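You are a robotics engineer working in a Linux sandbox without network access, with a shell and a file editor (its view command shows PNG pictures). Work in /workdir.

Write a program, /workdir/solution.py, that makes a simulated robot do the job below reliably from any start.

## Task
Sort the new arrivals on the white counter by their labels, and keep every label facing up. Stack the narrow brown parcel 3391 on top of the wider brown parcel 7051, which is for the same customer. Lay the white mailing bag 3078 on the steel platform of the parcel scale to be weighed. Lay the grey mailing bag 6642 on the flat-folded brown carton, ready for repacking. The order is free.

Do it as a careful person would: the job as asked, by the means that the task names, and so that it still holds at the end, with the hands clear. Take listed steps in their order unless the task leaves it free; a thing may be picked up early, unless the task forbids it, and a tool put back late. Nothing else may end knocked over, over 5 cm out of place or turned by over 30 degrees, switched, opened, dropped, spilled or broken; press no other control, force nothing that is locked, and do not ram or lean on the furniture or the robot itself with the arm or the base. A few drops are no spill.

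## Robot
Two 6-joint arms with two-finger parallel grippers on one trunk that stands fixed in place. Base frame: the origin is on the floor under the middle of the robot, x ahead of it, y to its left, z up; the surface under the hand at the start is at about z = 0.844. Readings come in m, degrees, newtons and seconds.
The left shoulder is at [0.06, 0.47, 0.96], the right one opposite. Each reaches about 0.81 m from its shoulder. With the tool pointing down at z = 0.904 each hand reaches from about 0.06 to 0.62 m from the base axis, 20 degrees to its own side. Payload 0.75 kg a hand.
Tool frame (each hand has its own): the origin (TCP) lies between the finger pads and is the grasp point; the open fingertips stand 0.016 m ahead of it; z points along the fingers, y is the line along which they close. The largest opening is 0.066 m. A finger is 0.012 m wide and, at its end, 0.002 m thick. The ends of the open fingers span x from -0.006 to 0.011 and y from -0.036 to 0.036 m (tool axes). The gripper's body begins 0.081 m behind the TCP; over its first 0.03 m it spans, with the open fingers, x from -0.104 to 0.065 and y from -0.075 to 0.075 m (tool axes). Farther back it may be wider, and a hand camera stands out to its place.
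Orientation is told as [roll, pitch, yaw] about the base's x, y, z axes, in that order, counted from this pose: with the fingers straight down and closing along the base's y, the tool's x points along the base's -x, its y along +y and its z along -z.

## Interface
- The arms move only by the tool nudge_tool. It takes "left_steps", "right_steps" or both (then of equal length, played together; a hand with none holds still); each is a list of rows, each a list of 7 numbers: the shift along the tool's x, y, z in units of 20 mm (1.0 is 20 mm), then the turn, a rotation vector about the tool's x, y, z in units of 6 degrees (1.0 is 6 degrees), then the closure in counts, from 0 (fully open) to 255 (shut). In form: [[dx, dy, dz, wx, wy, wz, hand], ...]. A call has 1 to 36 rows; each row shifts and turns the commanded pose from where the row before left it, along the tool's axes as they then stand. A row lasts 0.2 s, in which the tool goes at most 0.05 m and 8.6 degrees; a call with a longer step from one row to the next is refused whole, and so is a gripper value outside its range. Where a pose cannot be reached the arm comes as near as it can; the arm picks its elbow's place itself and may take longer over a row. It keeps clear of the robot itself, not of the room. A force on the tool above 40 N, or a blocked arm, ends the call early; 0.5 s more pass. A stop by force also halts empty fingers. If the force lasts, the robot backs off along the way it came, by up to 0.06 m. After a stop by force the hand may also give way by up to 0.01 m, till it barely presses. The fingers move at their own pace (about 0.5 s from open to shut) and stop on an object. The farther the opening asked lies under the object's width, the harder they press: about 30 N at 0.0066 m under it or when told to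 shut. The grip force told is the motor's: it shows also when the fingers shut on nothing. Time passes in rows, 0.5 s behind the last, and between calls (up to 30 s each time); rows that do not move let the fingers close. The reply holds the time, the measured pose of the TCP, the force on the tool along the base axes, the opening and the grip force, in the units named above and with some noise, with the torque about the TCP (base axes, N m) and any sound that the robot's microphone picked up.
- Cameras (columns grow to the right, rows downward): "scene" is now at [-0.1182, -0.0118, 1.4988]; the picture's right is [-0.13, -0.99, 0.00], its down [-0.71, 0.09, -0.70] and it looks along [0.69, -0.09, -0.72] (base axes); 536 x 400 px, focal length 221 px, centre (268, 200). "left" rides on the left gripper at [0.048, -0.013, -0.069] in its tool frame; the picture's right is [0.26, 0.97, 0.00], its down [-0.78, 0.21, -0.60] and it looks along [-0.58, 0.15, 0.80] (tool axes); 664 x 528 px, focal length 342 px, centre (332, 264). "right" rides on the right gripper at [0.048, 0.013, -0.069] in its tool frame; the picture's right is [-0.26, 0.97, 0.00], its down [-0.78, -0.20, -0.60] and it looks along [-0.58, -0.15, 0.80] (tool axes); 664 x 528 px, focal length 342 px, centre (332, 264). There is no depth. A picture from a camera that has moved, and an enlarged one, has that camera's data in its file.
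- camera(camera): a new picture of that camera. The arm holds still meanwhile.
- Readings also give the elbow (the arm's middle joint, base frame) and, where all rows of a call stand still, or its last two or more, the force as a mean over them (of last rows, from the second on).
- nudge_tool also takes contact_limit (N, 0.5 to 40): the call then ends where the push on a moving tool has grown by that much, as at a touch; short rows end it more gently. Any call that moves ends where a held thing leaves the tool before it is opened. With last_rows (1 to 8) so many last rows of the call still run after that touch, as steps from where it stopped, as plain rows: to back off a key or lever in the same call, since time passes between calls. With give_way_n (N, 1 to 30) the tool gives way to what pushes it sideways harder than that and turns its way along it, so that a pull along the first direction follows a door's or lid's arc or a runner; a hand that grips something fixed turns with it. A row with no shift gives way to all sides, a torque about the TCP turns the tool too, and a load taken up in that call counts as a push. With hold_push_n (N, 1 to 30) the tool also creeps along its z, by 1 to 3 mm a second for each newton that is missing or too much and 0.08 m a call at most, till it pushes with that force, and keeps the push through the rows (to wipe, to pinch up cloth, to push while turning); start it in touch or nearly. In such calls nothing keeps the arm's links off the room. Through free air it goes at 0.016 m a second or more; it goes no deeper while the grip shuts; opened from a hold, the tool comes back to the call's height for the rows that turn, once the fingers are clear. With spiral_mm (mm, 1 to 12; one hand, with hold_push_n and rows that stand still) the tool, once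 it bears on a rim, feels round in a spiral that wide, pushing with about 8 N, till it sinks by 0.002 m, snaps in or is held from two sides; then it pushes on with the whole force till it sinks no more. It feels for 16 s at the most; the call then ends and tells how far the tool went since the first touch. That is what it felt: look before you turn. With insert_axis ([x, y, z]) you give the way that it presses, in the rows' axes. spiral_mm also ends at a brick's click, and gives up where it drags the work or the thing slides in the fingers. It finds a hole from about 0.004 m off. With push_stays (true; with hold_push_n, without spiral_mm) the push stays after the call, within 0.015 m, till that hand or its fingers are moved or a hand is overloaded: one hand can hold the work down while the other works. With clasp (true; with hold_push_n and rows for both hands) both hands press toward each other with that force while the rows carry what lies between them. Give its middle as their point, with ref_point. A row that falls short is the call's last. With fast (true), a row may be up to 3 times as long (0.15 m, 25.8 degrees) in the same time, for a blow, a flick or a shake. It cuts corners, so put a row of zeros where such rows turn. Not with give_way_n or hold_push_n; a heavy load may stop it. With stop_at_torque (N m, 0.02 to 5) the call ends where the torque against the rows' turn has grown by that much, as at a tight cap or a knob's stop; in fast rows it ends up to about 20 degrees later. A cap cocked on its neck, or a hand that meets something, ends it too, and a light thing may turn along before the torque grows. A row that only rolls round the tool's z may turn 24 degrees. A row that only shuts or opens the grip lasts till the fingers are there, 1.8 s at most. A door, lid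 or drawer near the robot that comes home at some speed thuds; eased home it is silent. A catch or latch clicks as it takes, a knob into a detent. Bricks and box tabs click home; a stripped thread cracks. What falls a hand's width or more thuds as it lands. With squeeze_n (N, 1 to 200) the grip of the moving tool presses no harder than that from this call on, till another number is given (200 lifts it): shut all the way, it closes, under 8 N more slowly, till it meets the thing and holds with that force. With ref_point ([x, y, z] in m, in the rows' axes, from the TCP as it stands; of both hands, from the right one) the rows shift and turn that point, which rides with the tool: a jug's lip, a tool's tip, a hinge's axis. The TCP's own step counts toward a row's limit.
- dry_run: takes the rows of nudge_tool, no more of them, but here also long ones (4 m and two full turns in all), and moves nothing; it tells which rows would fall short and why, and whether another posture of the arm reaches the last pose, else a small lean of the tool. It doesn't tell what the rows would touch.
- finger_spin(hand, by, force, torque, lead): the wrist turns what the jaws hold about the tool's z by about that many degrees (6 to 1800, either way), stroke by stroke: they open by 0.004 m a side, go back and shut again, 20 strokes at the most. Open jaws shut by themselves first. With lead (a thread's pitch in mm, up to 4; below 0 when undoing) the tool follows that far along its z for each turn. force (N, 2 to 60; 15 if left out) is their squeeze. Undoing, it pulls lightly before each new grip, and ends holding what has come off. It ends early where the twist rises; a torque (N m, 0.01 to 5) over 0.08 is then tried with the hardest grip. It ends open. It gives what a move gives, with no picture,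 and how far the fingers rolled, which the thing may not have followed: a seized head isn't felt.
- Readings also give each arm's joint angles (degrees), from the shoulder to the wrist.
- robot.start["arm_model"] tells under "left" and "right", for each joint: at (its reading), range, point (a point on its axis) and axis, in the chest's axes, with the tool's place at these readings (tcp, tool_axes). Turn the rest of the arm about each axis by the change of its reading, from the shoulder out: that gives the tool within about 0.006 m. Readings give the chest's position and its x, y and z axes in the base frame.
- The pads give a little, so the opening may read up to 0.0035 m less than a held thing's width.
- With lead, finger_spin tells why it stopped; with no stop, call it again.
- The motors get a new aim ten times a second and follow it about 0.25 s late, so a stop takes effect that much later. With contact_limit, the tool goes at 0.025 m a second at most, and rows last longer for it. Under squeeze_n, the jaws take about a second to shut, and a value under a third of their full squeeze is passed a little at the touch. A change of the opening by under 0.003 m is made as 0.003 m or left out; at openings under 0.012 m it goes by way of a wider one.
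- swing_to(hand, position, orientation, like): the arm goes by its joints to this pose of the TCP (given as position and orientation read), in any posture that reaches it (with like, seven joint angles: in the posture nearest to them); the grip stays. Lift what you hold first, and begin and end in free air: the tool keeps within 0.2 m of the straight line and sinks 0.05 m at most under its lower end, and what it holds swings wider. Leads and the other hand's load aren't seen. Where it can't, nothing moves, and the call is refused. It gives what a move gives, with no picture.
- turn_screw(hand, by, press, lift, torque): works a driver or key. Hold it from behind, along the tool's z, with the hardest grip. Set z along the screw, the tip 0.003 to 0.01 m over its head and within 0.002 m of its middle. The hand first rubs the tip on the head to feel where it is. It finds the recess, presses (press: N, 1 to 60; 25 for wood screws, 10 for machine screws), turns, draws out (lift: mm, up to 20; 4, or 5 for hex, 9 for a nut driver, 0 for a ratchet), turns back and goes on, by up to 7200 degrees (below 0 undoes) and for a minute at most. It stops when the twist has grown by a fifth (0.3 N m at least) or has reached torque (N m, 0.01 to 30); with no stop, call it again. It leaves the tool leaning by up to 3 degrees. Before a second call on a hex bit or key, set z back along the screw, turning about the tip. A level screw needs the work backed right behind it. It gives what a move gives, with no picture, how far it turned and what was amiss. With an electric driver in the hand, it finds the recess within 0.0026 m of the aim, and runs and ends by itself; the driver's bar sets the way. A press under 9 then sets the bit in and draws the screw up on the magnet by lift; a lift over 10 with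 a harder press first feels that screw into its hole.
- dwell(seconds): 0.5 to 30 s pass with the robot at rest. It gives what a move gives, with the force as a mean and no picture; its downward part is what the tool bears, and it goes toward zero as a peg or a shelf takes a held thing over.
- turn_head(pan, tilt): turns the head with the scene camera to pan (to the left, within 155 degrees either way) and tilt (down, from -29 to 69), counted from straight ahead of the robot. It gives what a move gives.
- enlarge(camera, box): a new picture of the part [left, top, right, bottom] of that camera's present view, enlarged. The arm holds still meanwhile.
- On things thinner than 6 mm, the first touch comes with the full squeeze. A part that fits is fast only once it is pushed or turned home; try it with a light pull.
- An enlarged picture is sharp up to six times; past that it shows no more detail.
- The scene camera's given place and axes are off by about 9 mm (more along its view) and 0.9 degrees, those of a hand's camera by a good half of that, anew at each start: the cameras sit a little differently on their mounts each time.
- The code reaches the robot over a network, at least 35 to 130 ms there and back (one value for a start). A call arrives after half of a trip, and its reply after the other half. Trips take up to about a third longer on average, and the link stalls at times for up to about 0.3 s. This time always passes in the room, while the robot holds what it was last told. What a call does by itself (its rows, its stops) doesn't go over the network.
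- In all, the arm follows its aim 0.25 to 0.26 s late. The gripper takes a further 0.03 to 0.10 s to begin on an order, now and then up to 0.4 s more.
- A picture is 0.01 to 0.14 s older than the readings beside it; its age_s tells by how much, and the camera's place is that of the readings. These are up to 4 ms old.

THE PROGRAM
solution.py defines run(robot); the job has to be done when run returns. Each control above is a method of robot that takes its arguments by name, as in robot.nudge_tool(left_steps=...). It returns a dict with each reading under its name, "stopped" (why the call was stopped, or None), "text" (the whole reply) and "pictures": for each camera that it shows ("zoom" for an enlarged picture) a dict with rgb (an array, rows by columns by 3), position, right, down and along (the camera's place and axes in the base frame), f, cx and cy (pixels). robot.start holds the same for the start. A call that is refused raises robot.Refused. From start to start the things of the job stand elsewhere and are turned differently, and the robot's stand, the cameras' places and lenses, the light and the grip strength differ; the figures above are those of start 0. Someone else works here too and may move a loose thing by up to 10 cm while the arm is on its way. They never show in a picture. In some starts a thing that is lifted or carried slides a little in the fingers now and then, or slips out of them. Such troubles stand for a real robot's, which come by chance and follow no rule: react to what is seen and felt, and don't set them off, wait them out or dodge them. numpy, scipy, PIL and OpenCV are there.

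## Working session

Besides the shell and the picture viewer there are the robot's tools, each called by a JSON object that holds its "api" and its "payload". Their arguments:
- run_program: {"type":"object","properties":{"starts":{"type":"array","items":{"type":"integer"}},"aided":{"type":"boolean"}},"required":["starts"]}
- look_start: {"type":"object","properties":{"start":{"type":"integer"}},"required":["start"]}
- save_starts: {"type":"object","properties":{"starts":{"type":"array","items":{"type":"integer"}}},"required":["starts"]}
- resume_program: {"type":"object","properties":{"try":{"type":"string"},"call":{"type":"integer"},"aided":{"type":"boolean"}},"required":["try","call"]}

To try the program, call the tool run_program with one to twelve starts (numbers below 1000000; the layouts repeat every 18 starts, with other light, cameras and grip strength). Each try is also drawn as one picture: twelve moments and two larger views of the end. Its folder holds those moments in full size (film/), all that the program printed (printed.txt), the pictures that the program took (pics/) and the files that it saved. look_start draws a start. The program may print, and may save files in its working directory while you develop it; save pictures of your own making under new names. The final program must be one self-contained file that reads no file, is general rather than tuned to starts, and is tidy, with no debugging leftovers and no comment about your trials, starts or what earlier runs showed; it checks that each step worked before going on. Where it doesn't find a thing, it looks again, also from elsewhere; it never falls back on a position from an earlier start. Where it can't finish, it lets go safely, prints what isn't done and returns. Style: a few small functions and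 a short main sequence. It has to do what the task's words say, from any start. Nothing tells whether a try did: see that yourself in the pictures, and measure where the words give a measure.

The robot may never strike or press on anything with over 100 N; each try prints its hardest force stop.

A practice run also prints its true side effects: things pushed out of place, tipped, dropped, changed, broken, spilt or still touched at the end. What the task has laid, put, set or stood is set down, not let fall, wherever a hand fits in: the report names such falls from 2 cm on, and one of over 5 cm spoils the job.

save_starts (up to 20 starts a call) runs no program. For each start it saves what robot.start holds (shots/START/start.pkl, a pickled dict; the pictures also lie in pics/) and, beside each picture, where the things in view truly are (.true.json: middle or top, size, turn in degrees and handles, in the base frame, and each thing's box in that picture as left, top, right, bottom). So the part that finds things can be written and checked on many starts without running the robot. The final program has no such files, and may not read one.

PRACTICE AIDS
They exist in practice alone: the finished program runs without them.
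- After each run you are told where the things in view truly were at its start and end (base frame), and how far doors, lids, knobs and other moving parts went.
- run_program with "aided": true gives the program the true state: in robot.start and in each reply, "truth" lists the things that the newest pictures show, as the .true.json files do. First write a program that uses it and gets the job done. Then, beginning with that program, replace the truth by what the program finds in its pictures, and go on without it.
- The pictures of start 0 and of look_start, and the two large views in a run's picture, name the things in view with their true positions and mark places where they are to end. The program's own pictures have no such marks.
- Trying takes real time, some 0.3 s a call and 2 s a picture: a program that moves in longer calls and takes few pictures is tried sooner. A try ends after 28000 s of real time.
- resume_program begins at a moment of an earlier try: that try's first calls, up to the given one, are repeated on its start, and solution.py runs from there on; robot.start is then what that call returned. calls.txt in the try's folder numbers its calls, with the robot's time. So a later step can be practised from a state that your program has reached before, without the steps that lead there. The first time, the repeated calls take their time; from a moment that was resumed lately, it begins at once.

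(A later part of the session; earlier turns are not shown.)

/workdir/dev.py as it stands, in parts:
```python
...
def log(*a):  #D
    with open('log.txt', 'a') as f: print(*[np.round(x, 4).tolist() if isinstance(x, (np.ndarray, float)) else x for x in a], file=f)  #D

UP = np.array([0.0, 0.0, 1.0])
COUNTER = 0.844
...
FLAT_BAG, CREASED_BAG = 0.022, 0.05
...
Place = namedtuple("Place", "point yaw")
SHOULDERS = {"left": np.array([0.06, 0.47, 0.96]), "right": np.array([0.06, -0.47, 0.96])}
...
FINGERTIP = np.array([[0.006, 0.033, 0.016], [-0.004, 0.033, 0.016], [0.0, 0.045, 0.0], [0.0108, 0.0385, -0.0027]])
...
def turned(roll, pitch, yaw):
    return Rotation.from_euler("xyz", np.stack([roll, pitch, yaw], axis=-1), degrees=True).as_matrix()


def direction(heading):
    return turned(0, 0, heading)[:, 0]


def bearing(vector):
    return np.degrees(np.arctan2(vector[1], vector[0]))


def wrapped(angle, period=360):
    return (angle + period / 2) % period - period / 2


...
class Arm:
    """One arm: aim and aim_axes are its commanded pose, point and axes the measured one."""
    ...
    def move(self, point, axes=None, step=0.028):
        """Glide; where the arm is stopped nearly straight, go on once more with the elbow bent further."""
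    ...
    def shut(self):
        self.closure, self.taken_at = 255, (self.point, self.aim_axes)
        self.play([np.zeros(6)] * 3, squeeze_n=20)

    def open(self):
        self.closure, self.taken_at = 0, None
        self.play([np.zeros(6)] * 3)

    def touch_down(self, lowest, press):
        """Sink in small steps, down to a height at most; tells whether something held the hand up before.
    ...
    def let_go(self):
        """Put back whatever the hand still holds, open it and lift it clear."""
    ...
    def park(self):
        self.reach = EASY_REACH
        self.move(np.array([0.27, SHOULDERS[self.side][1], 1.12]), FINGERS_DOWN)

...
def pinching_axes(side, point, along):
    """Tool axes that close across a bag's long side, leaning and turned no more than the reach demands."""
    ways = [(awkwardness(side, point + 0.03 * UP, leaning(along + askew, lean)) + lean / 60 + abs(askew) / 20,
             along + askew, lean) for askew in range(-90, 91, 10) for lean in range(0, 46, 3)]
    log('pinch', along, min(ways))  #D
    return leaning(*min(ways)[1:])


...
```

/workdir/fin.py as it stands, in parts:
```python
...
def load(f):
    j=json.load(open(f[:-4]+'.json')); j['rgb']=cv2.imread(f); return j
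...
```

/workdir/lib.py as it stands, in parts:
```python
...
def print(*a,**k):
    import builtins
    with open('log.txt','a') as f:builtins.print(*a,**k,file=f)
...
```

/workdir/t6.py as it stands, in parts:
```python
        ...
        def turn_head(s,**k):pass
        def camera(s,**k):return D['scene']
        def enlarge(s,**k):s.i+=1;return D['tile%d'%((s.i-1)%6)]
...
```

View /workdir/v/wz.png

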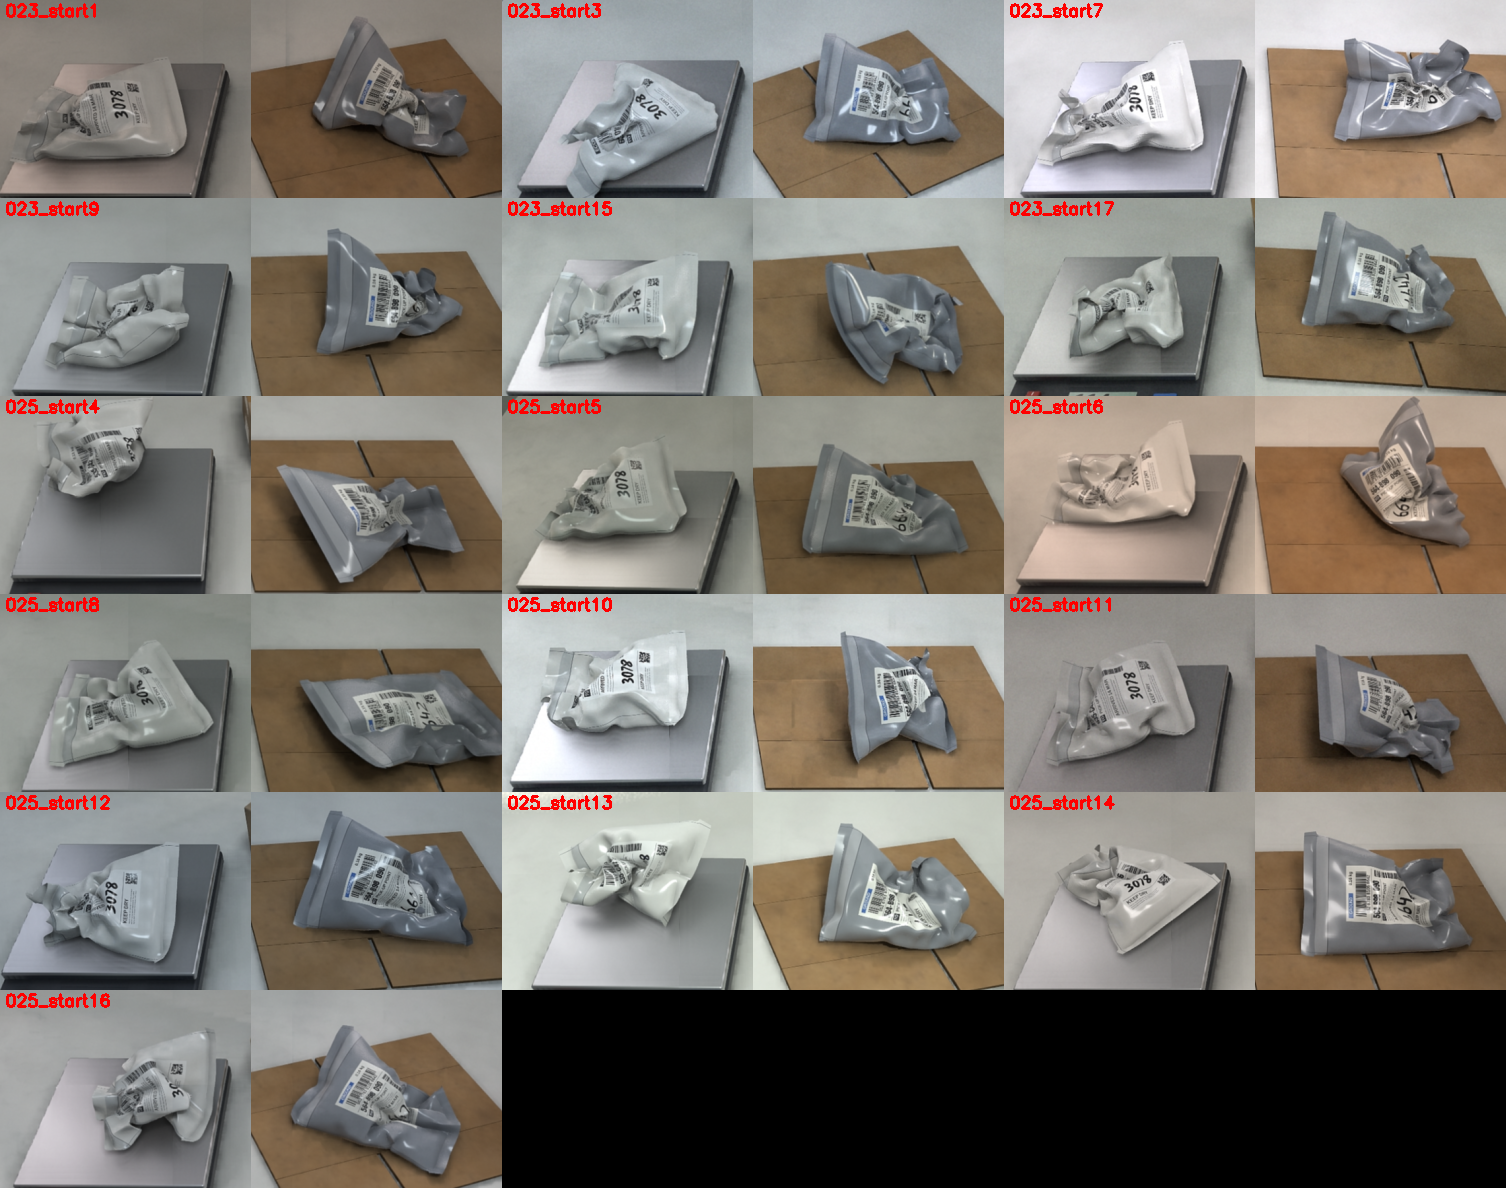

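```bash
cd /workdir && for f in p9 p10 p11 p12 p13 p14; do echo "=== $f"; cat $f.py; done; grep -h RES runs/01[0-9]*/log.txt runs/020*/log.txt 2>/dev/null | wc -l
```

```text
=== p9
def edge(arm,c,g,half,inn,out,tilt,name,sq=200):
    gap=inn+out
    e=np.array([c[0]-half-out+gap/2,c[1],0.86])
    R=pinching_axes(arm.side,e+0.03*UP,90)
    e=e-R[:,2]*0.016-UP*0.016
    T=lambda a:turned(0,-a,0)@R
    arm.closure=cnt(gap)
    arm.move(e+0.12*UP,R);arm.go(e+0.06*UP,tolerance=0.003);arm.move(e-0.004*UP,step=0.01)
    arm.grip(255,sq)
    arm.move(e+0.06*UP+0.01*X,T(tilt*0.25),0.015)
    arm.move(np.array([e[0]+0.03,e[1],g[2]+0.22]),T(tilt),0.015);res(arm,c+0.1*UP,name+' lifted',130)
    arm.move(g+0.21*UP+(0.04-0.0008*tilt)*X,step=0.02);res(arm,g+0.1*UP,name+' carried',130)
    arm.move(g+0.14*UP+(0.03-0.0008*tilt)*X,step=0.012)
    arm.move(g+0.08*UP-0.045*X,T(tilt*0.6),step=0.012)
    arm.move(g+0.025*UP-0.07*X,T(tilt*0.35),step=0.012)
    arm.grip(cnt(0.04))
    arm.move(arm.aim-0.02*X+0.02*UP,step=0.01);arm.move(arm.aim+0.1*UP);arm.park()
    res(arm,g,name+' end')
def end(arm,c,g,half,inn,out,tilt,name,sq=200):
    gap=inn+out;s=1 if arm.side=='left' else -1
    e=np.array([c[0],c[1]+s*(half+out-gap/2),0.86])
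    R=pinching_axes(arm.side,e+0.03*UP,0)
    e=e-R[:,2]*0.016-UP*0.016
    T=lambda a:turned(-s*a,0,0)@R
    arm.closure=cnt(gap)
    arm.move(e+0.12*UP,R);arm.go(e+0.06*UP,tolerance=0.003);arm.move(e-0.004*UP,step=0.01)
    arm.grip(255,sq)
    arm.move(e+0.06*UP-0.01*s*Y,T(tilt*0.25),0.015)
    arm.move(np.array([e[0],e[1]-0.06*s,g[2]+0.27]),T(tilt),0.015);res(arm,c+0.1*UP,name+' lifted',130)
    arm.move(g+0.26*UP-s*(0.05-0.001*tilt)*Y,step=0.02);res(arm,g+0.1*UP,name+' carried',130)
    arm.move(g+0.19*UP-s*(0.04-0.001*tilt)*Y,step=0.012)
    arm.move(g+0.1*UP+s*0.06*Y,T(tilt*0.6),step=0.012)
    arm.move(g+0.025*UP+s*(half-0.012)*Y,T(tilt*0.35),step=0.012)
    arm.grip(cnt(0.04))
    arm.move(arm.aim+s*0.02*Y+0.02*UP,step=0.01);arm.move(arm.aim+0.1*UP);arm.park()
    res(arm,g,name+' end')
def run(robot):
    k,jobs=setup(robot)
    for arm,c,t,half,hl in jobs:
      try:
        if k==396:edge(arm,c,t,half,0.032,0.008,30,'E t30')
        if k==392:edge(arm,c,t,half,0.032,0.008,60,'E t60')
        if k==412:edge(arm,c,t,half,0.036,0.008,60,'E t60 sq12',12)
        if k==400:end(arm,c,t,hl,0.034,0.012,60,'END t60')
      except Setback as w:
        log('RES',w);arm.grip(0);arm.move(arm.aim+0.1*UP);arm.park()
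=== p10
def end(arm,c,g,half,inn,out,tilt,land,push,name,sq=200):
    gap=inn+out;s=1 if arm.side=='left' else -1
    e=np.array([c[0],c[1]+s*(half+out-gap/2),0.86])
    R=pinching_axes(arm.side,e+0.03*UP,0)
    e=e-R[:,2]*0.016-UP*0.016
    T=lambda a:turned(-s*a,0,0)@R
    L=2*half-0.025
    arm.closure=cnt(gap)
    arm.move(e+0.12*UP,R);arm.move(e+0.06*UP,step=0.015);arm.move(e-0.006*UP,step=0.01)
    arm.grip(255,sq)
    arm.move(e+0.06*UP-0.01*s*Y,T(tilt*0.4),0.015)
    arm.move(np.array([e[0],e[1]-0.08*s,g[2]+L+0.06]),T(tilt),0.015)
    foot=g-s*land*Y-0.01*X
    arm.move(foot+(L+0.04)*UP+s*0.03*Y,step=0.02);res(arm,g+0.1*UP,name+' carried',130)
    for a in (12,25,40,55,70):
        arm.move(foot+L*(np.cos(np.radians(a))*UP+s*np.sin(np.radians(a))*Y)+0.005*UP,T(tilt-(tilt-30)*a/80),step=0.012)
        if a==40:res(arm,g+0.05*UP,name+' 40',130)
    arm.move(foot+0.022*UP+s*L*Y,T(30),step=0.012)
    if push:arm.move(arm.aim-s*push*Y,step=0.008)
    arm.grip(cnt(0.03))
    arm.move(arm.aim-0.04*arm.aim_axes[:,2],step=0.01);arm.move(arm.aim+0.1*UP);arm.park()
    res(arm,g,name+' end')
def run(robot):
    k,jobs=setup(robot)
    for arm,c,t,half,hl in jobs:
      try:
        if k==396:end(arm,c,t,hl,0.034,0.012,60,0.085,0,'A t60')
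        if k==392:end(arm,c,t,hl,0.034,0.012,40,0.085,0,'A t40')
        if k==412:end(arm,c,t,hl,0.034,0.012,60,0.04,0.05,'B t60')
        if k==400:end(arm,c,t,hl,0.046,0.012,60,0.07,0.02,'C 46')
        if k==427:end(arm,c,t,hl,0.024,0.022,60,0.07,0.02,'C 24')
        if k==417:end(arm,c,t,hl,0.034,0.012,60,0.07,0.02,'C sq12',12)
      except Setback as w:
        log('RES',w);arm.grip(0);arm.move(arm.aim+0.1*UP);arm.park()
=== p11
def press(arm,p,axes,shut,name=None):
    arm.closure=shut
    arm.move(p+0.09*UP,axes);arm.move(p+0.03*UP,step=0.012);arm.touch_down(p[2]-0.02,0.012)
def pinch(arm,c,g,dx,dy,yaw,mode,name):
    s=1 if arm.side=='left' else -1
    off=np.array([dx,s*dy,0])
    e=np.array([c[0],c[1],0.86])+off
    R=pinching_axes(arm.side,e+0.02*UP,90+s*yaw)
    log('RES lean',round(np.degrees(np.arccos(-R[2,2]))))
    tip=R[:,2]*0.016*[1,1,0];e=e-tip
    arm.closure=0
    arm.move(e+0.12*UP,R);arm.move(e+0.05*UP,step=0.015);arm.move(e+0.008*UP,step=0.01);arm.touch_down(COUNTER-0.012,0.012)
    arm.grip(255)
    arm.move(e+0.06*UP,step=0.015)
    arm.move(np.array([e[0],e[1],g[2]+0.17]),turned(0,-20,0)@R,step=0.02)
    arm.move(g+off-tip+0.15*UP,R,step=0.025);res(arm,g+0.05*UP,name+' carried',130)
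    arm.move(g+off-tip+0.03*UP,step=0.012);arm.touch_down(g[2]-0.02,0.016)
    arm.grip(0)
    arm.move(arm.aim+0.1*UP);arm.park();res(arm,g,name+' laid')
    if mode=='x':
        for _ in range(2):
            press(arm,g+off,leaning(-90*s,0),255);arm.grip(0);arm.move(arm.aim+0.08*UP)
    if mode=='y':
        for _ in range(2):
            press(arm,g+[0.02,0,0],leaning(0,0),255);arm.grip(0);arm.move(arm.aim+0.08*UP)
    if mode=='pat':
        for d in (-0.045,0.045):
            press(arm,g+[0.01,d,0],leaning(-90*s,0),0);arm.move(arm.aim+0.09*UP)
    arm.park();res(arm,g,name+' end')
def run(robot):
    k,jobs=setup(robot)
    for arm,c,t,half,hl in jobs:
      try:
        if k==396:pinch(arm,c,t,-0.02,0.015,0,'x','x')
        if k==392:pinch(arm,c,t,-0.02,0.015,0,'y','y')
        if k==412:pinch(arm,c,t,-0.02,0.015,0,'pat','pat')
        if k==400:pinch(arm,c,t,0,0,40,'pat','diag pat')
        if k==427:pinch(arm,c,t,-0.04,0,0,'pat','near pat')
        if k==417:pinch(arm,c,t,-0.01,0.05,0,'x','outer x')
      except Setback as w:
        log('RES',w);arm.grip(0);arm.move(arm.aim+0.1*UP);arm.park()
=== p12
def pinch(arm,c,g,dx,dy,name,back=0.0):
    s=1 if arm.side=='left' else -1
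    off=np.array([dx,s*dy,0])
    e=np.array([c[0],c[1],0.86])+off
    R=pinching_axes(arm.side,e+0.02*UP,90)
    lean=round(np.degrees(np.arccos(-R[2,2])))
    tip=R[:,2]*0.016*[1,1,0];e=e-tip
    arm.closure=0
    arm.move(e+0.12*UP,R);arm.move(e+0.05*UP,step=0.015);arm.move(e+0.008*UP,step=0.01);arm.touch_down(COUNTER-0.012,0.012)
    arm.grip(255)
    arm.move(e+0.06*UP,step=0.015)
    Rc=turned(0,-25,0)@leaning(-90*s,max(lean,back))
    arm.move(np.array([e[0],e[1]-s*0.02,g[2]+0.21]),Rc,step=0.02)
    Rc=leaning(-90*s,max(lean,back))
    arm.move(g+off-tip+0.19*UP-s*0.02*Y,Rc,step=0.025);res(arm,g+0.07*UP,name+f' lean {lean} carried',130)
    arm.move(g+off-tip+0.11*UP-s*0.02*Y,step=0.012)
    arm.move(g+off-tip+0.035*UP,R,step=0.012);arm.touch_down(g[2]-0.02,0.008)
    arm.grip(0)
    arm.move(arm.aim+0.1*UP);arm.park();res(arm,g,name+' laid')
def run(robot):
    k,jobs=setup(robot)
    for arm,c,t,half,hl in jobs:
      try:
        if k==396:pinch(arm,c,t,-0.005,0.05,'50')
        if k==392:pinch(arm,c,t,-0.005,0.065,'65')
        if k==412:pinch(arm,c,t,-0.005,0.08,'80')
        if k==400:pinch(arm,c,t,-0.005,0.05,'50 b35',35)
        if k==427:pinch(arm,c,t,-0.005,0.065,'65 b35',35)
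        if k==417:pinch(arm,c,t,-0.005,0.08,'80 b35',35)
      except Setback as w:
        log('RES',w);arm.grip(0);arm.move(arm.aim+0.1*UP);arm.park()
=== p13
def pinch(arm,c,g,dy,sweep,press,deep,name):
    s=1 if arm.side=='left' else -1
    off=np.array([-0.005,s*dy,0])
    e=np.array([c[0],c[1],0.86])+off
    R=pinching_axes(arm.side,e+0.01*UP,90)
    lean=round(np.degrees(np.arccos(-R[2,2])))
    tip=R[:,2]*0.016*[1,1,0];e=e-tip
    arm.closure=0
    arm.move(e+0.12*UP,R);arm.move(e+0.05*UP,step=0.015);arm.move(e+0.008*UP,step=0.01);arm.touch_down(COUNTER-0.012,deep)
    arm.grip(255)
    arm.move(e+0.05*UP-s*0.008*Y,step=0.012)
    arm.move(np.array([e[0],e[1]-s*0.04,g[2]+0.2]),turned(0,-25,0)@R,step=0.015)
    f=g+off-tip-s*0.008*Y
    arm.move(f+0.17*UP-s*sweep*Y,R,step=0.02);res(arm,g+0.07*UP,name+f' lean {lean} carried',130)
    for h in (0.13,0.1,0.065,0.03):
        arm.move(f+h*UP-s*sweep*(h/0.13)**2*Y,step=0.012)
    arm.touch_down(g[2]-0.02,press)
    arm.grip(0)
    arm.move(arm.aim+0.1*UP);arm.park();res(arm,g,name+' laid')
def run(robot):
    k,jobs=setup(robot)
    for arm,c,t,half,hl in jobs:
      try:
        if k==396:pinch(arm,c,t,0.05,0.05,0.008,0.008,'s50 p8')
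        if k==392:pinch(arm,c,t,0.05,0.05,0.012,0.008,'s50 p12')
        if k==412:pinch(arm,c,t,0.05,0.03,0.008,0.008,'s30 p8')
        if k==400:pinch(arm,c,t,0.05,0.07,0.008,0.012,'s70 p8')
        if k==427:pinch(arm,c,t,0.05,0.05,0.008,0.012,'s50 p8')
        if k==417:pinch(arm,c,t,0.05,0.05,0.012,0.012,'s50 p12')
      except Setback as w:
        log('RES',w);arm.grip(0);arm.move(arm.aim+0.1*UP);arm.park()
=== p14
import numpy as np
def run(robot):
    def go(name,rows,**k):
        r=robot.nudge_tool(right_steps=rows,**k); print(name,r['time_s'],r['right_finger_gap'],r['right_gripper_force'],r['stopped'])
    z=lambda c:[0,0,0,0,0,0,c]
    print(robot.start['right_finger_gap'],robot.start['right_gripper_force'])
    r=robot.dwell(seconds=3);print('dwell',r['right_finger_gap'],r['right_gripper_force'])
    go('rows',[z(255)]*5)
    go('sq200',[z(255)]*2,squeeze_n=200)
    go('lift',[[0,0,-0.25,0,0,0,255]]*4+[z(255)]*5)
    go('sq20',[z(255)]*2,squeeze_n=20)
    go('sq200',[z(255)]*2,squeeze_n=200)
    go('254',[z(254)]*2)
    go('255',[z(255)]*2)
    go('240',[z(240)]*1)
    go('255',[z(255)]*2)
235
```

```bash
cd /workdir && python3 - <<'EOF'
import json,glob
f=glob.glob('shots/0/**/*scene*.true.json',recursive=True)[0]
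j=json.load(open(f))
T=j if isinstance(j,list) else j.get('things',j)
for o in T:
    if 'bag' in o['name']: print(json.dumps(o))
EOF
ls runs | sed 's/_.*//' | uniq -c | tr '\n' ' '
```

```text
{"name": "mailing bag", "centre": [0.624, 0.198, 0.854], "corners": [[0.71, 0.302, 0.859], [0.551, 0.312, 0.852], [0.537, 0.095, 0.852], [0.696, 0.085, 0.859]], "top_z": 0.866, "box": [171, 178, 226, 204]}
{"name": "mailing bag", "centre": [0.641, -0.33, 0.857], "corners": [[0.729, -0.446, 0.851], [0.722, -0.209, 0.852], [0.554, -0.214, 0.871], [0.56, -0.449, 0.865]], "top_z": 0.879, "box": [289, 167, 349, 190]}
      1 002       1 003       1 004       3 005       3 006       6 007       9 008       1 009       6 010       4 011       1 012       1 013       3 014       6 015       6 016       4 017       6 018       6 019       6 020       6 021       4 022       6 023       1 024      10 025 
```

```bash
cd /workdir && for r in 015 016 017 018 019 020; do echo "== $r"; grep -h 'RES' runs/${r}_*/log.txt | grep -E 'end|laid' | cut -c5-140; done | head -110; for r in 007 008 010 011 014; do echo == $r; tail -25 $(ls -d runs/${r}_* | head -1)/solution.py | grep -E 'if k|k==' | cut -c1-120; done
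```

```text
== 015
left P 22 end off [ 0.233 -0.032 -0.033] top -0.015 area 0.0336 gap 0.032
right P 22 end off [0.242 0.097 0.007] top 0.029 area 0.0381 gap 0.032
left E 20 end off [-0.008  0.     0.021] top 0.059 area 0.0224 gap 0.0406
right E 20 end off [0.206 0.047 0.006] top 0.028 area 0.0397 gap 0.04
left Py 30 near end off [ 0.209 -0.022 -0.024] top 0.015 area 0.0286 gap 0.04
right Py 30 near end off [0.204 0.033 0.005] top 0.019 area 0.0398 gap 0.04
left Px 28 near end off [-0.04  -0.012  0.019] top 0.064 area 0.0235 gap 0.0378
right Px 28 near end off [-0.005  0.018  0.032] top 0.096 area 0.0262 gap 0.0376
left P 34 end off [ 0.231 -0.038 -0.033] top -0.016 area 0.0333 gap 0.0444
right P 34 end off [0.058 0.019 0.04 ] top 0.104 area 0.0122 gap 0.0443
left E 12 end off [ 0.218 -0.027 -0.034] top -0.02 area 0.0345 gap 0.0401
right E 12 end off [0.24  0.033 0.005] top 0.021 area 0.0399 gap 0.0401
== 016
left P 56 sq5 end off [0.011 0.001 0.03 ] top 0.087 area 0.0195 gap 0.066
right P 56 sq5 end off [0.059 0.01  0.03 ] top 0.117 area 0.0072 gap 0.066
left E 30 sq12 end off [ 0.196 -0.031 -0.028] top 0.008 area 0.0291 gap 0.04
right E 30 sq12 end off [-0.013  0.033  0.023] top 0.08 area 0.0256 gap 0.0398
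left E 40 sq8 end off [ 0.172 -0.017 -0.016] top 0.029 area 0.0173 gap 0.04
right E 40 sq8 end off [-0.023  0.012  0.03 ] top 0.08 area 0.0254 gap 0.0398
left E 30 sq200 end off [ 0.    -0.014  0.035] top 0.093 area 0.0172 gap 0.0403
right E 30 sq200 end off [-0.011  0.007  0.032] top 0.089 area 0.0263 gap 0.0403
left P 56 sq12 end off [ 0.233 -0.028 -0.029] top 0.005 area 0.0309 gap 0.066
right P 56 sq12 end off [0.04  0.023 0.038] top 0.123 area 0.014 gap 0.066
left E 30 sq5 end off [ 0.196 -0.022 -0.025] top -0.002 area 0.0305 gap 0.0401
right E 30 sq5 end off [-0.005  0.022  0.024] top 0.07 area 0.0274 gap 0.0401
== 017
l E t30 end c-g [-55, 18, 27] c-tcp [75, -122, -198] low -218 top 71 area 0.0173 gap 0.0404
r E t30 end c-g [-14, 9, 22] c-tcp [110, 149, -243] low -256 top 62 area 0.0227 gap 0.0406
l E t60 sq12 end c-g [-23, 10, 27] c-tcp [106, -181, -202] low -228 top 63 area 0.0188 gap 0.0403
l E t60 end c-g [-52, 25, 24] c-tcp [78, -116, -206] low -224 top 60 area 0.0124 gap 0.0404
r E t60 end c-g [-26, 26, 33] c-tcp [100, 172, -235] low -260 top 85 area 0.0143 gap 0.04
l END t60 end c-g [20, 114, 28] c-tcp [149, -76, -198] low -213 top 83 area 0.0151 gap 0.0401
r END t60 end c-g [27, -40, 32] c-tcp [155, 114, -229] low -258 top 78 area 0.0245 gap 0.0405
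== 018
l A t60 end c-g [-93, 165, 120] c-tcp [32, 24, -105] low -182 top 246 area 0.0014 gap 0.03
r A t60 end c-g [19, -38, 22] c-tcp [143, 102, -241] low -250 top 58 area 0.0308 gap 0.03
l C 24 end c-g [20, 27, 26] c-tcp [147, -166, -202] low -229 top 55 area 0.0263 gap 0.03
r C 24 end c-g [8, -61, 25] c-tcp [159, 76, -239] low -258 top 89 area 0.0257 gap 0.0296
l B t60 end c-g [19, 29, 22] c-tcp [146, -162, -205] low -215 top 52 area 0.0257 gap 0.0304
l C sq12 end c-g [223, -31, -32] c-tcp [350, -223, -257] low -265 top -17 area 0.0343 gap 0.0301
r C sq12 end c-g [20, -68, 32] c-tcp [164, 51, -232] low -250 top 80 area 0.0253 gap 0.0302
l A t40 end c-g [228, -22, -34] c-tcp [354, -166, -261] low -265 top -6 area 0.0314 gap 0.03
l C 46 end c-g [13, 42, 29] c-tcp [141, -150, -195] low -213 top 68 area 0.0228 gap 0.0303
r C 46 end c-g [19, -63, 29] c-tcp [145, 92, -234] low -242 top 76 area 0.026 gap 0.0299
== 019
r x laid c-g [-30, 6, 35] c-tcp [105, 147, -206] low -240 top 83 area 0.0196 gap 0.0658
l near pat laid c-g [1, -1, 30] c-tcp [129, -192, -197] low -226 top 106 area 0.0122 gap 0.066
l near pat end c-g [-3, -3, 27] c-tcp [124, -193, -197] low -219 top 100 area 0.0092 gap 0.066
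r near pat laid c-g [-24, -3, 24] c-tcp [132, 134, -238] low -261 top 60 area 0.0303 gap 0.066
r near pat end c-g [-24, 0, 20] c-tcp [132, 137, -242] low -261 top 51 area 0.0324 gap 0.066
l pat laid c-g [-22, 7, 20] c-tcp [106, -183, -206] low -225 top 55 area 0.0256 gap 0.066
l pat end c-g [-26, 8, 17] c-tcp [102, -183, -208] low -224 top 48 area 0.0251 gap 0.066
r pat laid c-g [-16, -8, 29] c-tcp [124, 147, -233] low -233 top 70 area 0.0239 gap 0.066
r pat end c-g [-21, -12, 27] c-tcp [119, 143, -236] low -235 top 76 area 0.0208 gap 0.066
l outer x laid c-g [9, 0, 26] c-tcp [137, -191, -199] low -214 top 63 area 0.0223 gap 0.0654
l outer x end c-g [53, 7, 21] c-tcp [181, -185, -203] low -201 top 54 area 0.0215 gap 0.0659
r outer x laid c-g [-8, -16, 23] c-tcp [136, 102, -239] low -244 top 64 area 0.0281 gap 0.0659
r outer x end c-g [-19, -15, 18] c-tcp [126, 102, -244] low -247 top 55 area 0.0317 gap 0.0659
l y laid c-g [8, 19, 29] c-tcp [136, -122, -198] low -216 top 88 area 0.0169 gap 0.066
l y end c-g [19, -20, 20] c-tcp [146, -160, -208] low -228 top 79 area 0.0174 gap 0.066
r y laid c-g [27, -15, 32] c-tcp [148, 133, -229] low -260 top 80 area 0.0225 gap 0.0658
r y end c-g [-4, -46, 27] c-tcp [127, 105, -218] low -244 top 65 area 0.0245 gap 0.066
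l diag pat laid c-g [-3, -11, 34] c-tcp [125, -202, -190] low -208 top 99 area 0.0151 gap 0.0656
l diag pat end c-g [-7, -10, 28] c-tcp [120, -200, -196] low -190 top 85 area 0.0187 gap 0.0656
r diag pat laid c-g [-1, 6, 27] c-tcp [127, 159, -235] low -261 top 68 area 0.0242 gap 0.066
r diag pat end c-g [-17, 5, 27] c-tcp [112, 159, -234] low -260 top 69 area 0.0234 gap 0.066
== 020
l 50 laid c-g [-23, 5, 24] c-tcp [106, -137, -201] low -207 top 64 area 0.0214 gap 0.0658
r 50 laid c-g [0, -13, 35] c-tcp [137, 128, -205] low -238 top 104 area 0.0219 gap 0.066
l 65 b35 laid c-g [38, 16, 30] c-tcp [165, -176, -195] low -210 top 78 area 0.0218 gap 0.066
r 65 b35 laid c-g [28, -59, 32] c-tcp [183, 80, -233] low -244 top 89 area 0.017 gap 0.0658
l 80 laid c-g [10, 17, 26] c-tcp [138, -174, -200] low -224 top 64 area 0.0229 gap 0.066
r 80 laid c-g [17, -27, 33] c-tcp [155, 129, -229] low -254 top 84 area 0.0243 gap 0.066
r 80 b35 laid c-g [7, -15, 29] c-tcp [149, 102, -231] low -245 top 66 area 0.0295 gap 0.0659
l 65 laid c-g [-26, 36, 28] c-tcp [101, -105, -197] low -225 top 68 area 0.0208 gap 0.0655
r 65 laid c-g [-3, -13, 32] c-tcp [118, 135, -231] low -262 top 81 area 0.026 gap 0.066
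l 50 b35 laid c-g [-3, 20, 26] c-tcp [125, -170, -198] low -211 top 70 area 0.0209 gap 0.066
r 50 b35 laid c-g [-1, -19, 22] c-tcp [128, 136, -240] low -259 top 56 area 0.0277 gap 0.0656
== 007
        if k==396:pinch(robot,st,A,c,t,y,0.066,0,'P short 66')
        if k==392:pinch(robot,st,A,c,t,[0,1,0],0.066,0,'P long 66')
        if k==412:pinch(robot,st,A,c,t,y,0.05,-0.035,'P short 50 near')
        if k==400:edge(robot,st,A,c,t,0.012,0.04,0.03,0,'E 40 lift3')
        if k==427:edge(robot,st,A,c,t,0.012,0.04,0.06,0,'E 40 lift6')
        if k==417:edge(robot,st,A,c,t,0.012,0.055,0.045,12,'E 55 lift4.5 tilt12')
== 008
== 010
== 011
== 014
        if k==396:pinch(robot,st,A,c,t,y,0.066,0,'P 66-0')
        if k==392:pinch(robot,st,A,c,t,y,0.066,0.025,'P 66-25')
        if k==412:end(robot,st,A,c,t,ln,'END')
```

```bash
cd /workdir && cat > hx.py <<'EOF'

# ================= probe harness
import os
X=np.array([1.,0,0]);Y=np.array([0,1.,0])
def thing(r,name):return [o for o in r['truth'] if o['name']==name]
def zoom(robot,p,w=100):
    c=robot.hv;d=np.array(p)-c['position'];z=d@c['along']
    u=c['cx']+c['f']*(d@c['right'])/z;v=c['cy']+c['f']*(d@c['down'])/z
    return robot.enlarge(camera='scene',box=[int(u-w/2),int(v-w*.373),int(u+w/2),int(v+w*.373)])
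def res(arm,g,name,at=None,w=100):
    at=g if at is None else at
    r=zoom(arm.robot,at,w)
    import PIL.Image
    arm.robot.n+=1
    PIL.Image.fromarray(r['pictures']['zoom']['rgb']).resize((332,248)).save(f'st_{arm.side[0]}_{arm.robot.n:02d}_{name.split()[-1]}.jpg')
    bags=thing(r,'mailing bag')
    if not bags: log('RES',arm.side[0],name,'unseen');return
    o=min(bags,key=lambda o:np.linalg.norm(np.array(o['centre'])-at))
    c=np.array(o['corners']);n=np.cross(c[2]-c[0],c[3]-c[1])/2
    a0=0.0349 if arm.side=='left' else 0.0402
    log('RES',arm.side[0],name,'c-g',np.round((np.array(o['centre'])-g)*1000).astype(int),'top',round((o['top_z']-g[2])*1000),'area',round(n[2]/a0*100),'tilt',np.round(np.degrees(np.arctan2(n[:2],n[2]))).astype(int),'gap',round(arm.gap*1000,1),'F',round(arm.force))
    log('COR',np.round((c-g)*1000).astype(int),'tcp',np.round((arm.point-g)*1000).astype(int))
_note=Arm.note
def note(self,reply):
    _note(self,reply);self.force=reply[f'{self.side}_gripper_force']
Arm.note=note
class R:
    def __init__(s,r):s.r=r;s.n=0
    def __getattr__(s,k):return getattr(s.r,k)
def setup(robot):
    robot=R(robot)
    arms={s:Arm(robot,s) for s in SHOULDERS}
    for a in arms.values():a.park()
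    robot.turn_head(pan=0,tilt=47);r=robot.camera(camera='scene');robot.hv=r['pictures']['scene']
    b=sorted(thing(r,'mailing bag'),key=lambda o:o['centre'][1])
    def place(o):
        c=np.array(o['corners']);e=max((c[1]-c[0]+c[2]-c[3],c[2]-c[1]+c[3]-c[0]),key=np.linalg.norm)
        return Place(np.array([*o['centre'][:2],COUNTER+FLAT_BAG]),bearing(e))
    ca=np.array(thing(r,'flat-folded carton')[0]['centre'])+UP*0.003;pl=np.array(thing(r,'scale platform')[0]['top'])
    log('CWD',os.getcwd())
    return round(ca[0]*1000),((arms['left'],place(b[1]),pl),(arms['right'],place(b[0]),ca))
def run(robot):
    k,jobs=setup(robot)
    for arm,bag,g in jobs:
        try: trial(arm,bag,g,k)
        except Setback as w:
            log('RES',arm.side[0],'FAIL',str(w)[:60]);arm.let_go();arm.park()
EOF
cat > q1.py <<'EOF'
def carry(arm,bag,g,name,dx=0.0,outset=0.05,sweepx=0.0,press=0.008,deep=0.012):
    outward = bearing(bag.point - SHOULDERS[arm.side])
    inward = direction(outward + wrapped(bag.yaw - outward, 180))
    across = np.cross(UP,inward);across*=np.sign(across[0])
    p=bag.point - outset * inward + dx*across
    axes = pinching_axes(arm.side, p, bearing(inward))
    point = p - FINGERTIP[0, 2] * axes[:, 2] * [1, 1, 0]
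    log('RES lean',round(np.degrees(np.arccos(-axes[2,2]))))
    arm.move(point + 0.12 * UP, axes);arm.move(point + 0.05 * UP, step=0.015)
    arm.move(np.array([*point[:2], COUNTER + 0.025]), step=0.01)
    arm.touch_down(COUNTER - 0.01, deep)
    b0=np.array([*bag.point[:2],COUNTER])
    arm.shut();res(arm,b0,name+' shut')
    pinch, axes, sweep = arm.aim, arm.aim_axes, 0.8 * outset * inward+sweepx*across
    arm.move(pinch + 0.055 * UP + 0.2 * sweep, step=0.012);res(arm,b0,name+' raised')
    arm.move(np.array([*(pinch + sweep)[:2], g[2] + 0.21]), turned(0, -25, 0) @ axes, 0.015)
    goal = g + (pinch - bag.point) * [1, 1, 0] + 0.008 * inward
    arm.move(goal + 0.185 * UP + sweep, axes, 0.02);res(arm,g,name+' carried',g+0.1*UP,130)
    for height in (0.13, 0.1, 0.065, 0.03):
        arm.move(goal + height * UP + (height / 0.13) ** 2 * sweep, step=0.012)
        if height==0.065:res(arm,g,name+' landing',g+0.03*UP,120)
    arm.touch_down(goal[2] - 0.01, press);res(arm,g,name+' down',w=120)
    arm.open()
    arm.move(arm.aim + 0.12 * UP);arm.park();res(arm,g,name+' laid',w=120)
def trial(arm,bag,g,k):
    if k in (396,392,412):carry(arm,bag,g,'A')
    else:carry(arm,bag,g,'B',dx=-0.036,sweepx=0.03)
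EOF
cat dev.py hx.py q1.py > solution.py; python3 -c "import solution"; python3 - <<'EOF'
import json,glob
for i in range(18):
    f=glob.glob(f'shots/{i}/**/*scene*.true.json',recursive=True)[0]
    T=json.load(open(f));T=T if isinstance(T,list) else T.get('things',T)
    print(i,[round(o['centre'][0]*1000) for o in T if 'carton' in o['name']],[o['centre'][:2] for o in T if 'bag' in o['name']],[o['top'][:2] for o in T if 'platform' in o['name']],[o['centre'][:2] for o in T if 'carton' in o['name']])
EOF
```

```text
0 [380] [[0.624, 0.198], [0.641, -0.33]] [[0.399, 0.23]] [[0.38, -0.37]]
1 [396] [[0.624, 0.299], [0.638, -0.232]] [[0.399, 0.33]] [[0.396, -0.331]]
2 [413] [[0.624, 0.148], [0.638, -0.382]] [[0.399, 0.18]] [[0.413, -0.419]]
3 [421] [[0.624, 0.349], [0.639, -0.183]] [[0.399, 0.38]] [[0.421, -0.277]]
4 [380] [[0.624, 0.149], [0.641, -0.38]] [[0.399, 0.18]] [[0.38, -0.42]]
5 [460] [[0.674, 0.349], [0.688, -0.182]] [[0.449, 0.38]] [[0.46, -0.226]]
6 [394] [[0.624, 0.349], [0.638, -0.182]] [[0.399, 0.38]] [[0.394, -0.308]]
7 [392] [[0.624, 0.299], [0.638, -0.232]] [[0.399, 0.33]] [[0.392, -0.323]]
8 [380] [[0.624, 0.199], [0.641, -0.33]] [[0.399, 0.23]] [[0.38, -0.37]]
9 [400] [[0.624, 0.248], [0.638, -0.282]] [[0.399, 0.28]] [[0.4, -0.317]]
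10 [427] [[0.624, 0.249], [0.639, -0.285]] [[0.399, 0.28]] [[0.427, -0.333]]
11 [380] [[0.624, 0.248], [0.641, -0.28]] [[0.399, 0.28]] [[0.38, -0.32]]
12 [412] [[0.624, 0.248], [0.638, -0.282]] [[0.399, 0.28]] [[0.412, -0.315]]
13 [417] [[0.624, 0.248], [0.638, -0.283]] [[0.399, 0.28]] [[0.417, -0.352]]
14 [368] [[0.624, 0.248], [0.638, -0.282]] [[0.399, 0.28]] [[0.368, -0.382]]
15 [407] [[0.624, 0.248], [0.638, -0.282]] [[0.399, 0.28]] [[0.407, -0.285]]
16 [401] [[0.624, 0.248], [0.638, -0.282]] [[0.399, 0.28]] [[0.401, -0.331]]
17 [467] [[0.674, 0.249], [0.689, -0.283]] [[0.449, 0.28]] [[0.467, -0.418]]
```

{"api": "run_program", "payload": {"starts": [1,7,12,9,13,16], "aided": true}}

```text
start 1: the program ran to its end; ended at 87 s after 60 calls; force stops 0; side effects: none; picture: runs/026_start1/film.png
truly, at the start (base frame, m): parcel middle [0.466, 0.11, 0.881], turned -46.0 degrees; parcel middle [0.679, 0.057, 0.891], turned -68.0 degrees; mailing bag middle [0.624, 0.299, 0.854]; scale platform top [0.399, 0.33, 0.888], turned -90.0 degrees; mailing bag middle [0.638, -0.232, 0.855]; flat-folded carton middle [0.396, -0.331, 0.847], turned -77.0 degrees; scale tare key middle [0.254, 0.25, 0.877], slid to -0.0 (shut 0.0, open 0.002); parcel scale middle [0.37, 0.33, 0.866], turned -90.0 degrees; scale power switch middle [0.255, 0.415, 0.879], turned to 12.0 degrees (shut -12.0, open 12.0)
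truly, at the end (base frame, m): parcel middle [0.466, 0.11, 0.881], turned -46.0 degrees; parcel middle [0.679, 0.057, 0.891], turned -68.0 degrees; mailing bag middle [0.413, 0.33, 0.907]; scale platform top [0.399, 0.33, 0.888], turned -90.0 degrees; mailing bag middle [0.399, -0.33, 0.901]; flat-folded carton middle [0.396, -0.331, 0.847], turned -77.0 degrees; scale power switch middle [0.255, 0.415, 0.879], turned to 12.0 degrees (shut -12.0, open 12.0); parcel scale middle [0.37, 0.33, 0.866], turned -90.0 degrees; scale tare key middle [0.254, 0.25, 0.877], slid to -0.0 (shut 0.0, open 0.002)
truly, parts that move: scale tare key slides from 0 (shut) to 2 (open) mm: -0 at the start, -0 to -0 on the way, -0 at the end; scale power switch turns from -12 (shut) to 12 (open) degrees: 12 at the start, 12 to 12 on the way, 12 at the end

start 7: the program ran to its end; ended at 86 s after 61 calls; force stops 0; side effects: none; picture: runs/026_start7/film.png
truly, at the start (base frame, m): parcel middle [0.403, 0.067, 0.881], turned -96.0 degrees; parcel middle [0.655, 0.071, 0.891], turned 1.0 degrees; mailing bag middle [0.624, 0.299, 0.854]; scale platform top [0.399, 0.33, 0.888], turned -90.0 degrees; mailing bag middle [0.638, -0.232, 0.855]; flat-folded carton middle [0.392, -0.323, 0.847], turned -94.0 degrees; scale tare key middle [0.254, 0.25, 0.877], slid to -0.0 (shut 0.0, open 0.002); parcel scale middle [0.37, 0.33, 0.866], turned -90.0 degrees; scale power switch middle [0.255, 0.415, 0.879], turned to 12.0 degrees (shut -12.0, open 12.0)
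truly, at the end (base frame, m): parcel middle [0.403, 0.067, 0.881], turned -96.0 degrees; parcel middle [0.655, 0.071, 0.891], turned 1.0 degrees; mailing bag middle [0.362, 0.337, 0.918]; mailing bag middle [0.389, -0.322, 0.88]; flat-folded carton middle [0.392, -0.323, 0.847], turned -94.0 degrees; scale power switch middle [0.255, 0.415, 0.879], turned to 12.0 degrees (shut -12.0, open 12.0); parcel scale middle [0.37, 0.33, 0.866], turned -90.0 degrees; scale tare key middle [0.254, 0.25, 0.877], slid to -0.0 (shut 0.0, open 0.002)
truly, parts that move: scale tare key slides from 0 (shut) to 2 (open) mm: -0 at the start, -0 to -0 on the way, -0 at the end; scale power switch turns from -12 (shut) to 12 (open) degrees: 12 at the start, 12 to 12 on the way, 12 at the end

start 12: the program ran to its end; ended at 73 s after 46 calls; force stops 0; side effects: mailer is still touched; picture: runs/026_start12/film.png
truly, at the start (base frame, m): parcel middle [0.321, 0.046, 0.881], turned 17.0 degrees; parcel middle [0.575, 0.01, 0.891], turned -125.0 degrees; mailing bag middle [0.624, 0.248, 0.854]; scale platform top [0.399, 0.28, 0.888], turned -90.0 degrees; mailing bag middle [0.638, -0.282, 0.855]; flat-folded carton middle [0.412, -0.315, 0.847], turned 95.0 degrees; scale tare key middle [0.254, 0.2, 0.877], slid to -0.0 (shut 0.0, open 0.002); parcel scale middle [0.37, 0.28, 0.866], turned -90.0 degrees; scale power switch middle [0.255, 0.365, 0.879], turned to 12.0 degrees (shut -12.0, open 12.0)
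truly, at the end (base frame, m): parcel middle [0.321, 0.046, 0.881], turned 17.0 degrees; parcel middle [0.575, 0.01, 0.891], turned -125.0 degrees; mailing bag middle [0.647, 0.305, 0.907]; scale platform top [0.399, 0.28, 0.888], turned -90.0 degrees; mailing bag middle [0.304, -0.499, 1.063]; flat-folded carton middle [0.412, -0.315, 0.847], turned 95.0 degrees; scale power switch middle [0.255, 0.365, 0.879], turned to 12.0 degrees (shut -12.0, open 12.0); parcel scale middle [0.37, 0.28, 0.866], turned -90.0 degrees; scale tare key middle [0.254, 0.2, 0.877], slid to -0.0 (shut 0.0, open 0.002)
truly, parts that move: scale tare key slides from 0 (shut) to 2 (open) mm: -0 at the start, -0 to -0 on the way, -0 at the end; scale power switch turns from -12 (shut) to 12 (open) degrees: 12 at the start, 12 to 12 on the way, 12 at the end

start 9: the program ran to its end; ended at 88 s after 62 calls; force stops 0; side effects: none; picture: runs/026_start9/film.png
truly, at the start (base frame, m): parcel middle [0.395, 0.002, 0.881], turned -148.0 degrees; parcel middle [0.649, 0.04, 0.891], turned 95.0 degrees; mailing bag middle [0.624, 0.248, 0.854]; scale platform top [0.399, 0.28, 0.888], turned -90.0 degrees; mailing bag middle [0.638, -0.282, 0.855]; flat-folded carton middle [0.4, -0.317, 0.847], turned 93.0 degrees; scale tare key middle [0.254, 0.2, 0.877], slid to -0.0 (shut 0.0, open 0.002); parcel scale middle [0.37, 0.28, 0.866], turned -90.0 degrees; scale power switch middle [0.255, 0.365, 0.879], turned to 12.0 degrees (shut -12.0, open 12.0)
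truly, at the end (base frame, m): parcel middle [0.395, 0.002, 0.881], turned -148.0 degrees; parcel middle [0.649, 0.04, 0.891], turned 95.0 degrees; mailing bag middle [0.421, 0.291, 0.91]; scale platform top [0.399, 0.28, 0.888], turned -90.0 degrees; mailing bag middle [0.382, -0.33, 0.877]; flat-folded carton middle [0.4, -0.317, 0.847], turned 93.0 degrees; scale power switch middle [0.255, 0.365, 0.879], turned to 12.0 degrees (shut -12.0, open 12.0); parcel scale middle [0.37, 0.28, 0.866], turned -90.0 degrees; scale tare key middle [0.254, 0.2, 0.877], slid to -0.0 (shut 0.0, open 0.002)
truly, parts that move: scale tare key slides from 0 (shut) to 2 (open) mm: -0 at the start, -0 to -0 on the way, -0 at the end; scale power switch turns from -12 (shut) to 12 (open) degrees: 12 at the start, 12 to 12 on the way, 12 at the end

start 13: the program ran to its end; ended at 86 s after 64 calls; force stops 0; side effects: none; picture: runs/026_start13/film.png
truly, at the start (base frame, m): parcel middle [0.32, 0.077, 0.881], turned -59.0 degrees; parcel middle [0.563, 0.009, 0.891], turned -94.0 degrees; mailing bag middle [0.624, 0.248, 0.854]; scale platform top [0.399, 0.28, 0.888], turned -90.0 degrees; mailing bag middle [0.638, -0.283, 0.855]; flat-folded carton middle [0.417, -0.352, 0.847], turned -79.0 degrees; scale tare key middle [0.254, 0.2, 0.877], slid to -0.0 (shut 0.0, open 0.002); parcel scale middle [0.37, 0.28, 0.866], turned -90.0 degrees; scale power switch middle [0.255, 0.365, 0.879], turned to 12.0 degrees (shut -12.0, open 12.0)
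truly, at the end (base frame, m): parcel middle [0.32, 0.077, 0.881], turned -59.0 degrees; parcel middle [0.563, 0.009, 0.891], turned -94.0 degrees; mailing bag middle [0.376, 0.289, 0.913]; scale platform top [0.399, 0.28, 0.888], turned -90.0 degrees; mailing bag middle [0.41, -0.364, 0.876]; flat-folded carton middle [0.416, -0.353, 0.847], turned -79.0 degrees; scale power switch middle [0.255, 0.365, 0.879], turned to 12.0 degrees (shut -12.0, open 12.0); parcel scale middle [0.37, 0.28, 0.866], turned -90.0 degrees; scale tare key middle [0.254, 0.2, 0.877], slid to -0.0 (shut 0.0, open 0.002)
truly, parts that move: scale tare key slides from 0 (shut) to 2 (open) mm: -0 at the start, -0 to -0 on the way, -0 at the end; scale power switch turns from -12 (shut) to 12 (open) degrees: 12 at the start, 12 to 12 on the way, 12 at the end

start 16: the program ran to its end; ended at 89 s after 60 calls; force stops 0; side effects: none; picture: runs/026_start16/film.png
truly, at the start (base frame, m): parcel middle [0.31, 0.034, 0.881], turned -131.0 degrees; parcel middle [0.547, 0.013, 0.891], turned -10.0 degrees; mailing bag middle [0.624, 0.248, 0.854]; scale platform top [0.399, 0.28, 0.888], turned -90.0 degrees; mailing bag middle [0.638, -0.282, 0.855]; flat-folded carton middle [0.401, -0.331, 0.847], turned 106.0 degrees; scale tare key middle [0.254, 0.2, 0.877], slid to -0.0 (shut 0.0, open 0.002); parcel scale middle [0.37, 0.28, 0.866], turned -90.0 degrees; scale power switch middle [0.255, 0.365, 0.879], turned to 12.0 degrees (shut -12.0, open 12.0)
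truly, at the end (base frame, m): parcel middle [0.31, 0.034, 0.881], turned -131.0 degrees; parcel middle [0.547, 0.013, 0.891], turned -10.0 degrees; mailing bag middle [0.393, 0.275, 0.907]; scale platform top [0.399, 0.28, 0.888], turned -90.0 degrees; mailing bag middle [0.373, -0.338, 0.875]; flat-folded carton middle [0.385, -0.337, 0.847], turned 107.0 degrees; scale power switch middle [0.255, 0.365, 0.879], turned to 12.0 degrees (shut -12.0, open 12.0); parcel scale middle [0.37, 0.28, 0.866], turned -90.0 degrees; scale tare key middle [0.254, 0.2, 0.877], slid to -0.0 (shut 0.0, open 0.002)
truly, parts that move: scale tare key slides from 0 (shut) to 2 (open) mm: -0 at the start, -0 to -0 on the way, -0 at the end; scale power switch turns from -12 (shut) to 12 (open) degrees: 12 at the start, 12 to 12 on the way, 12 at the end
```

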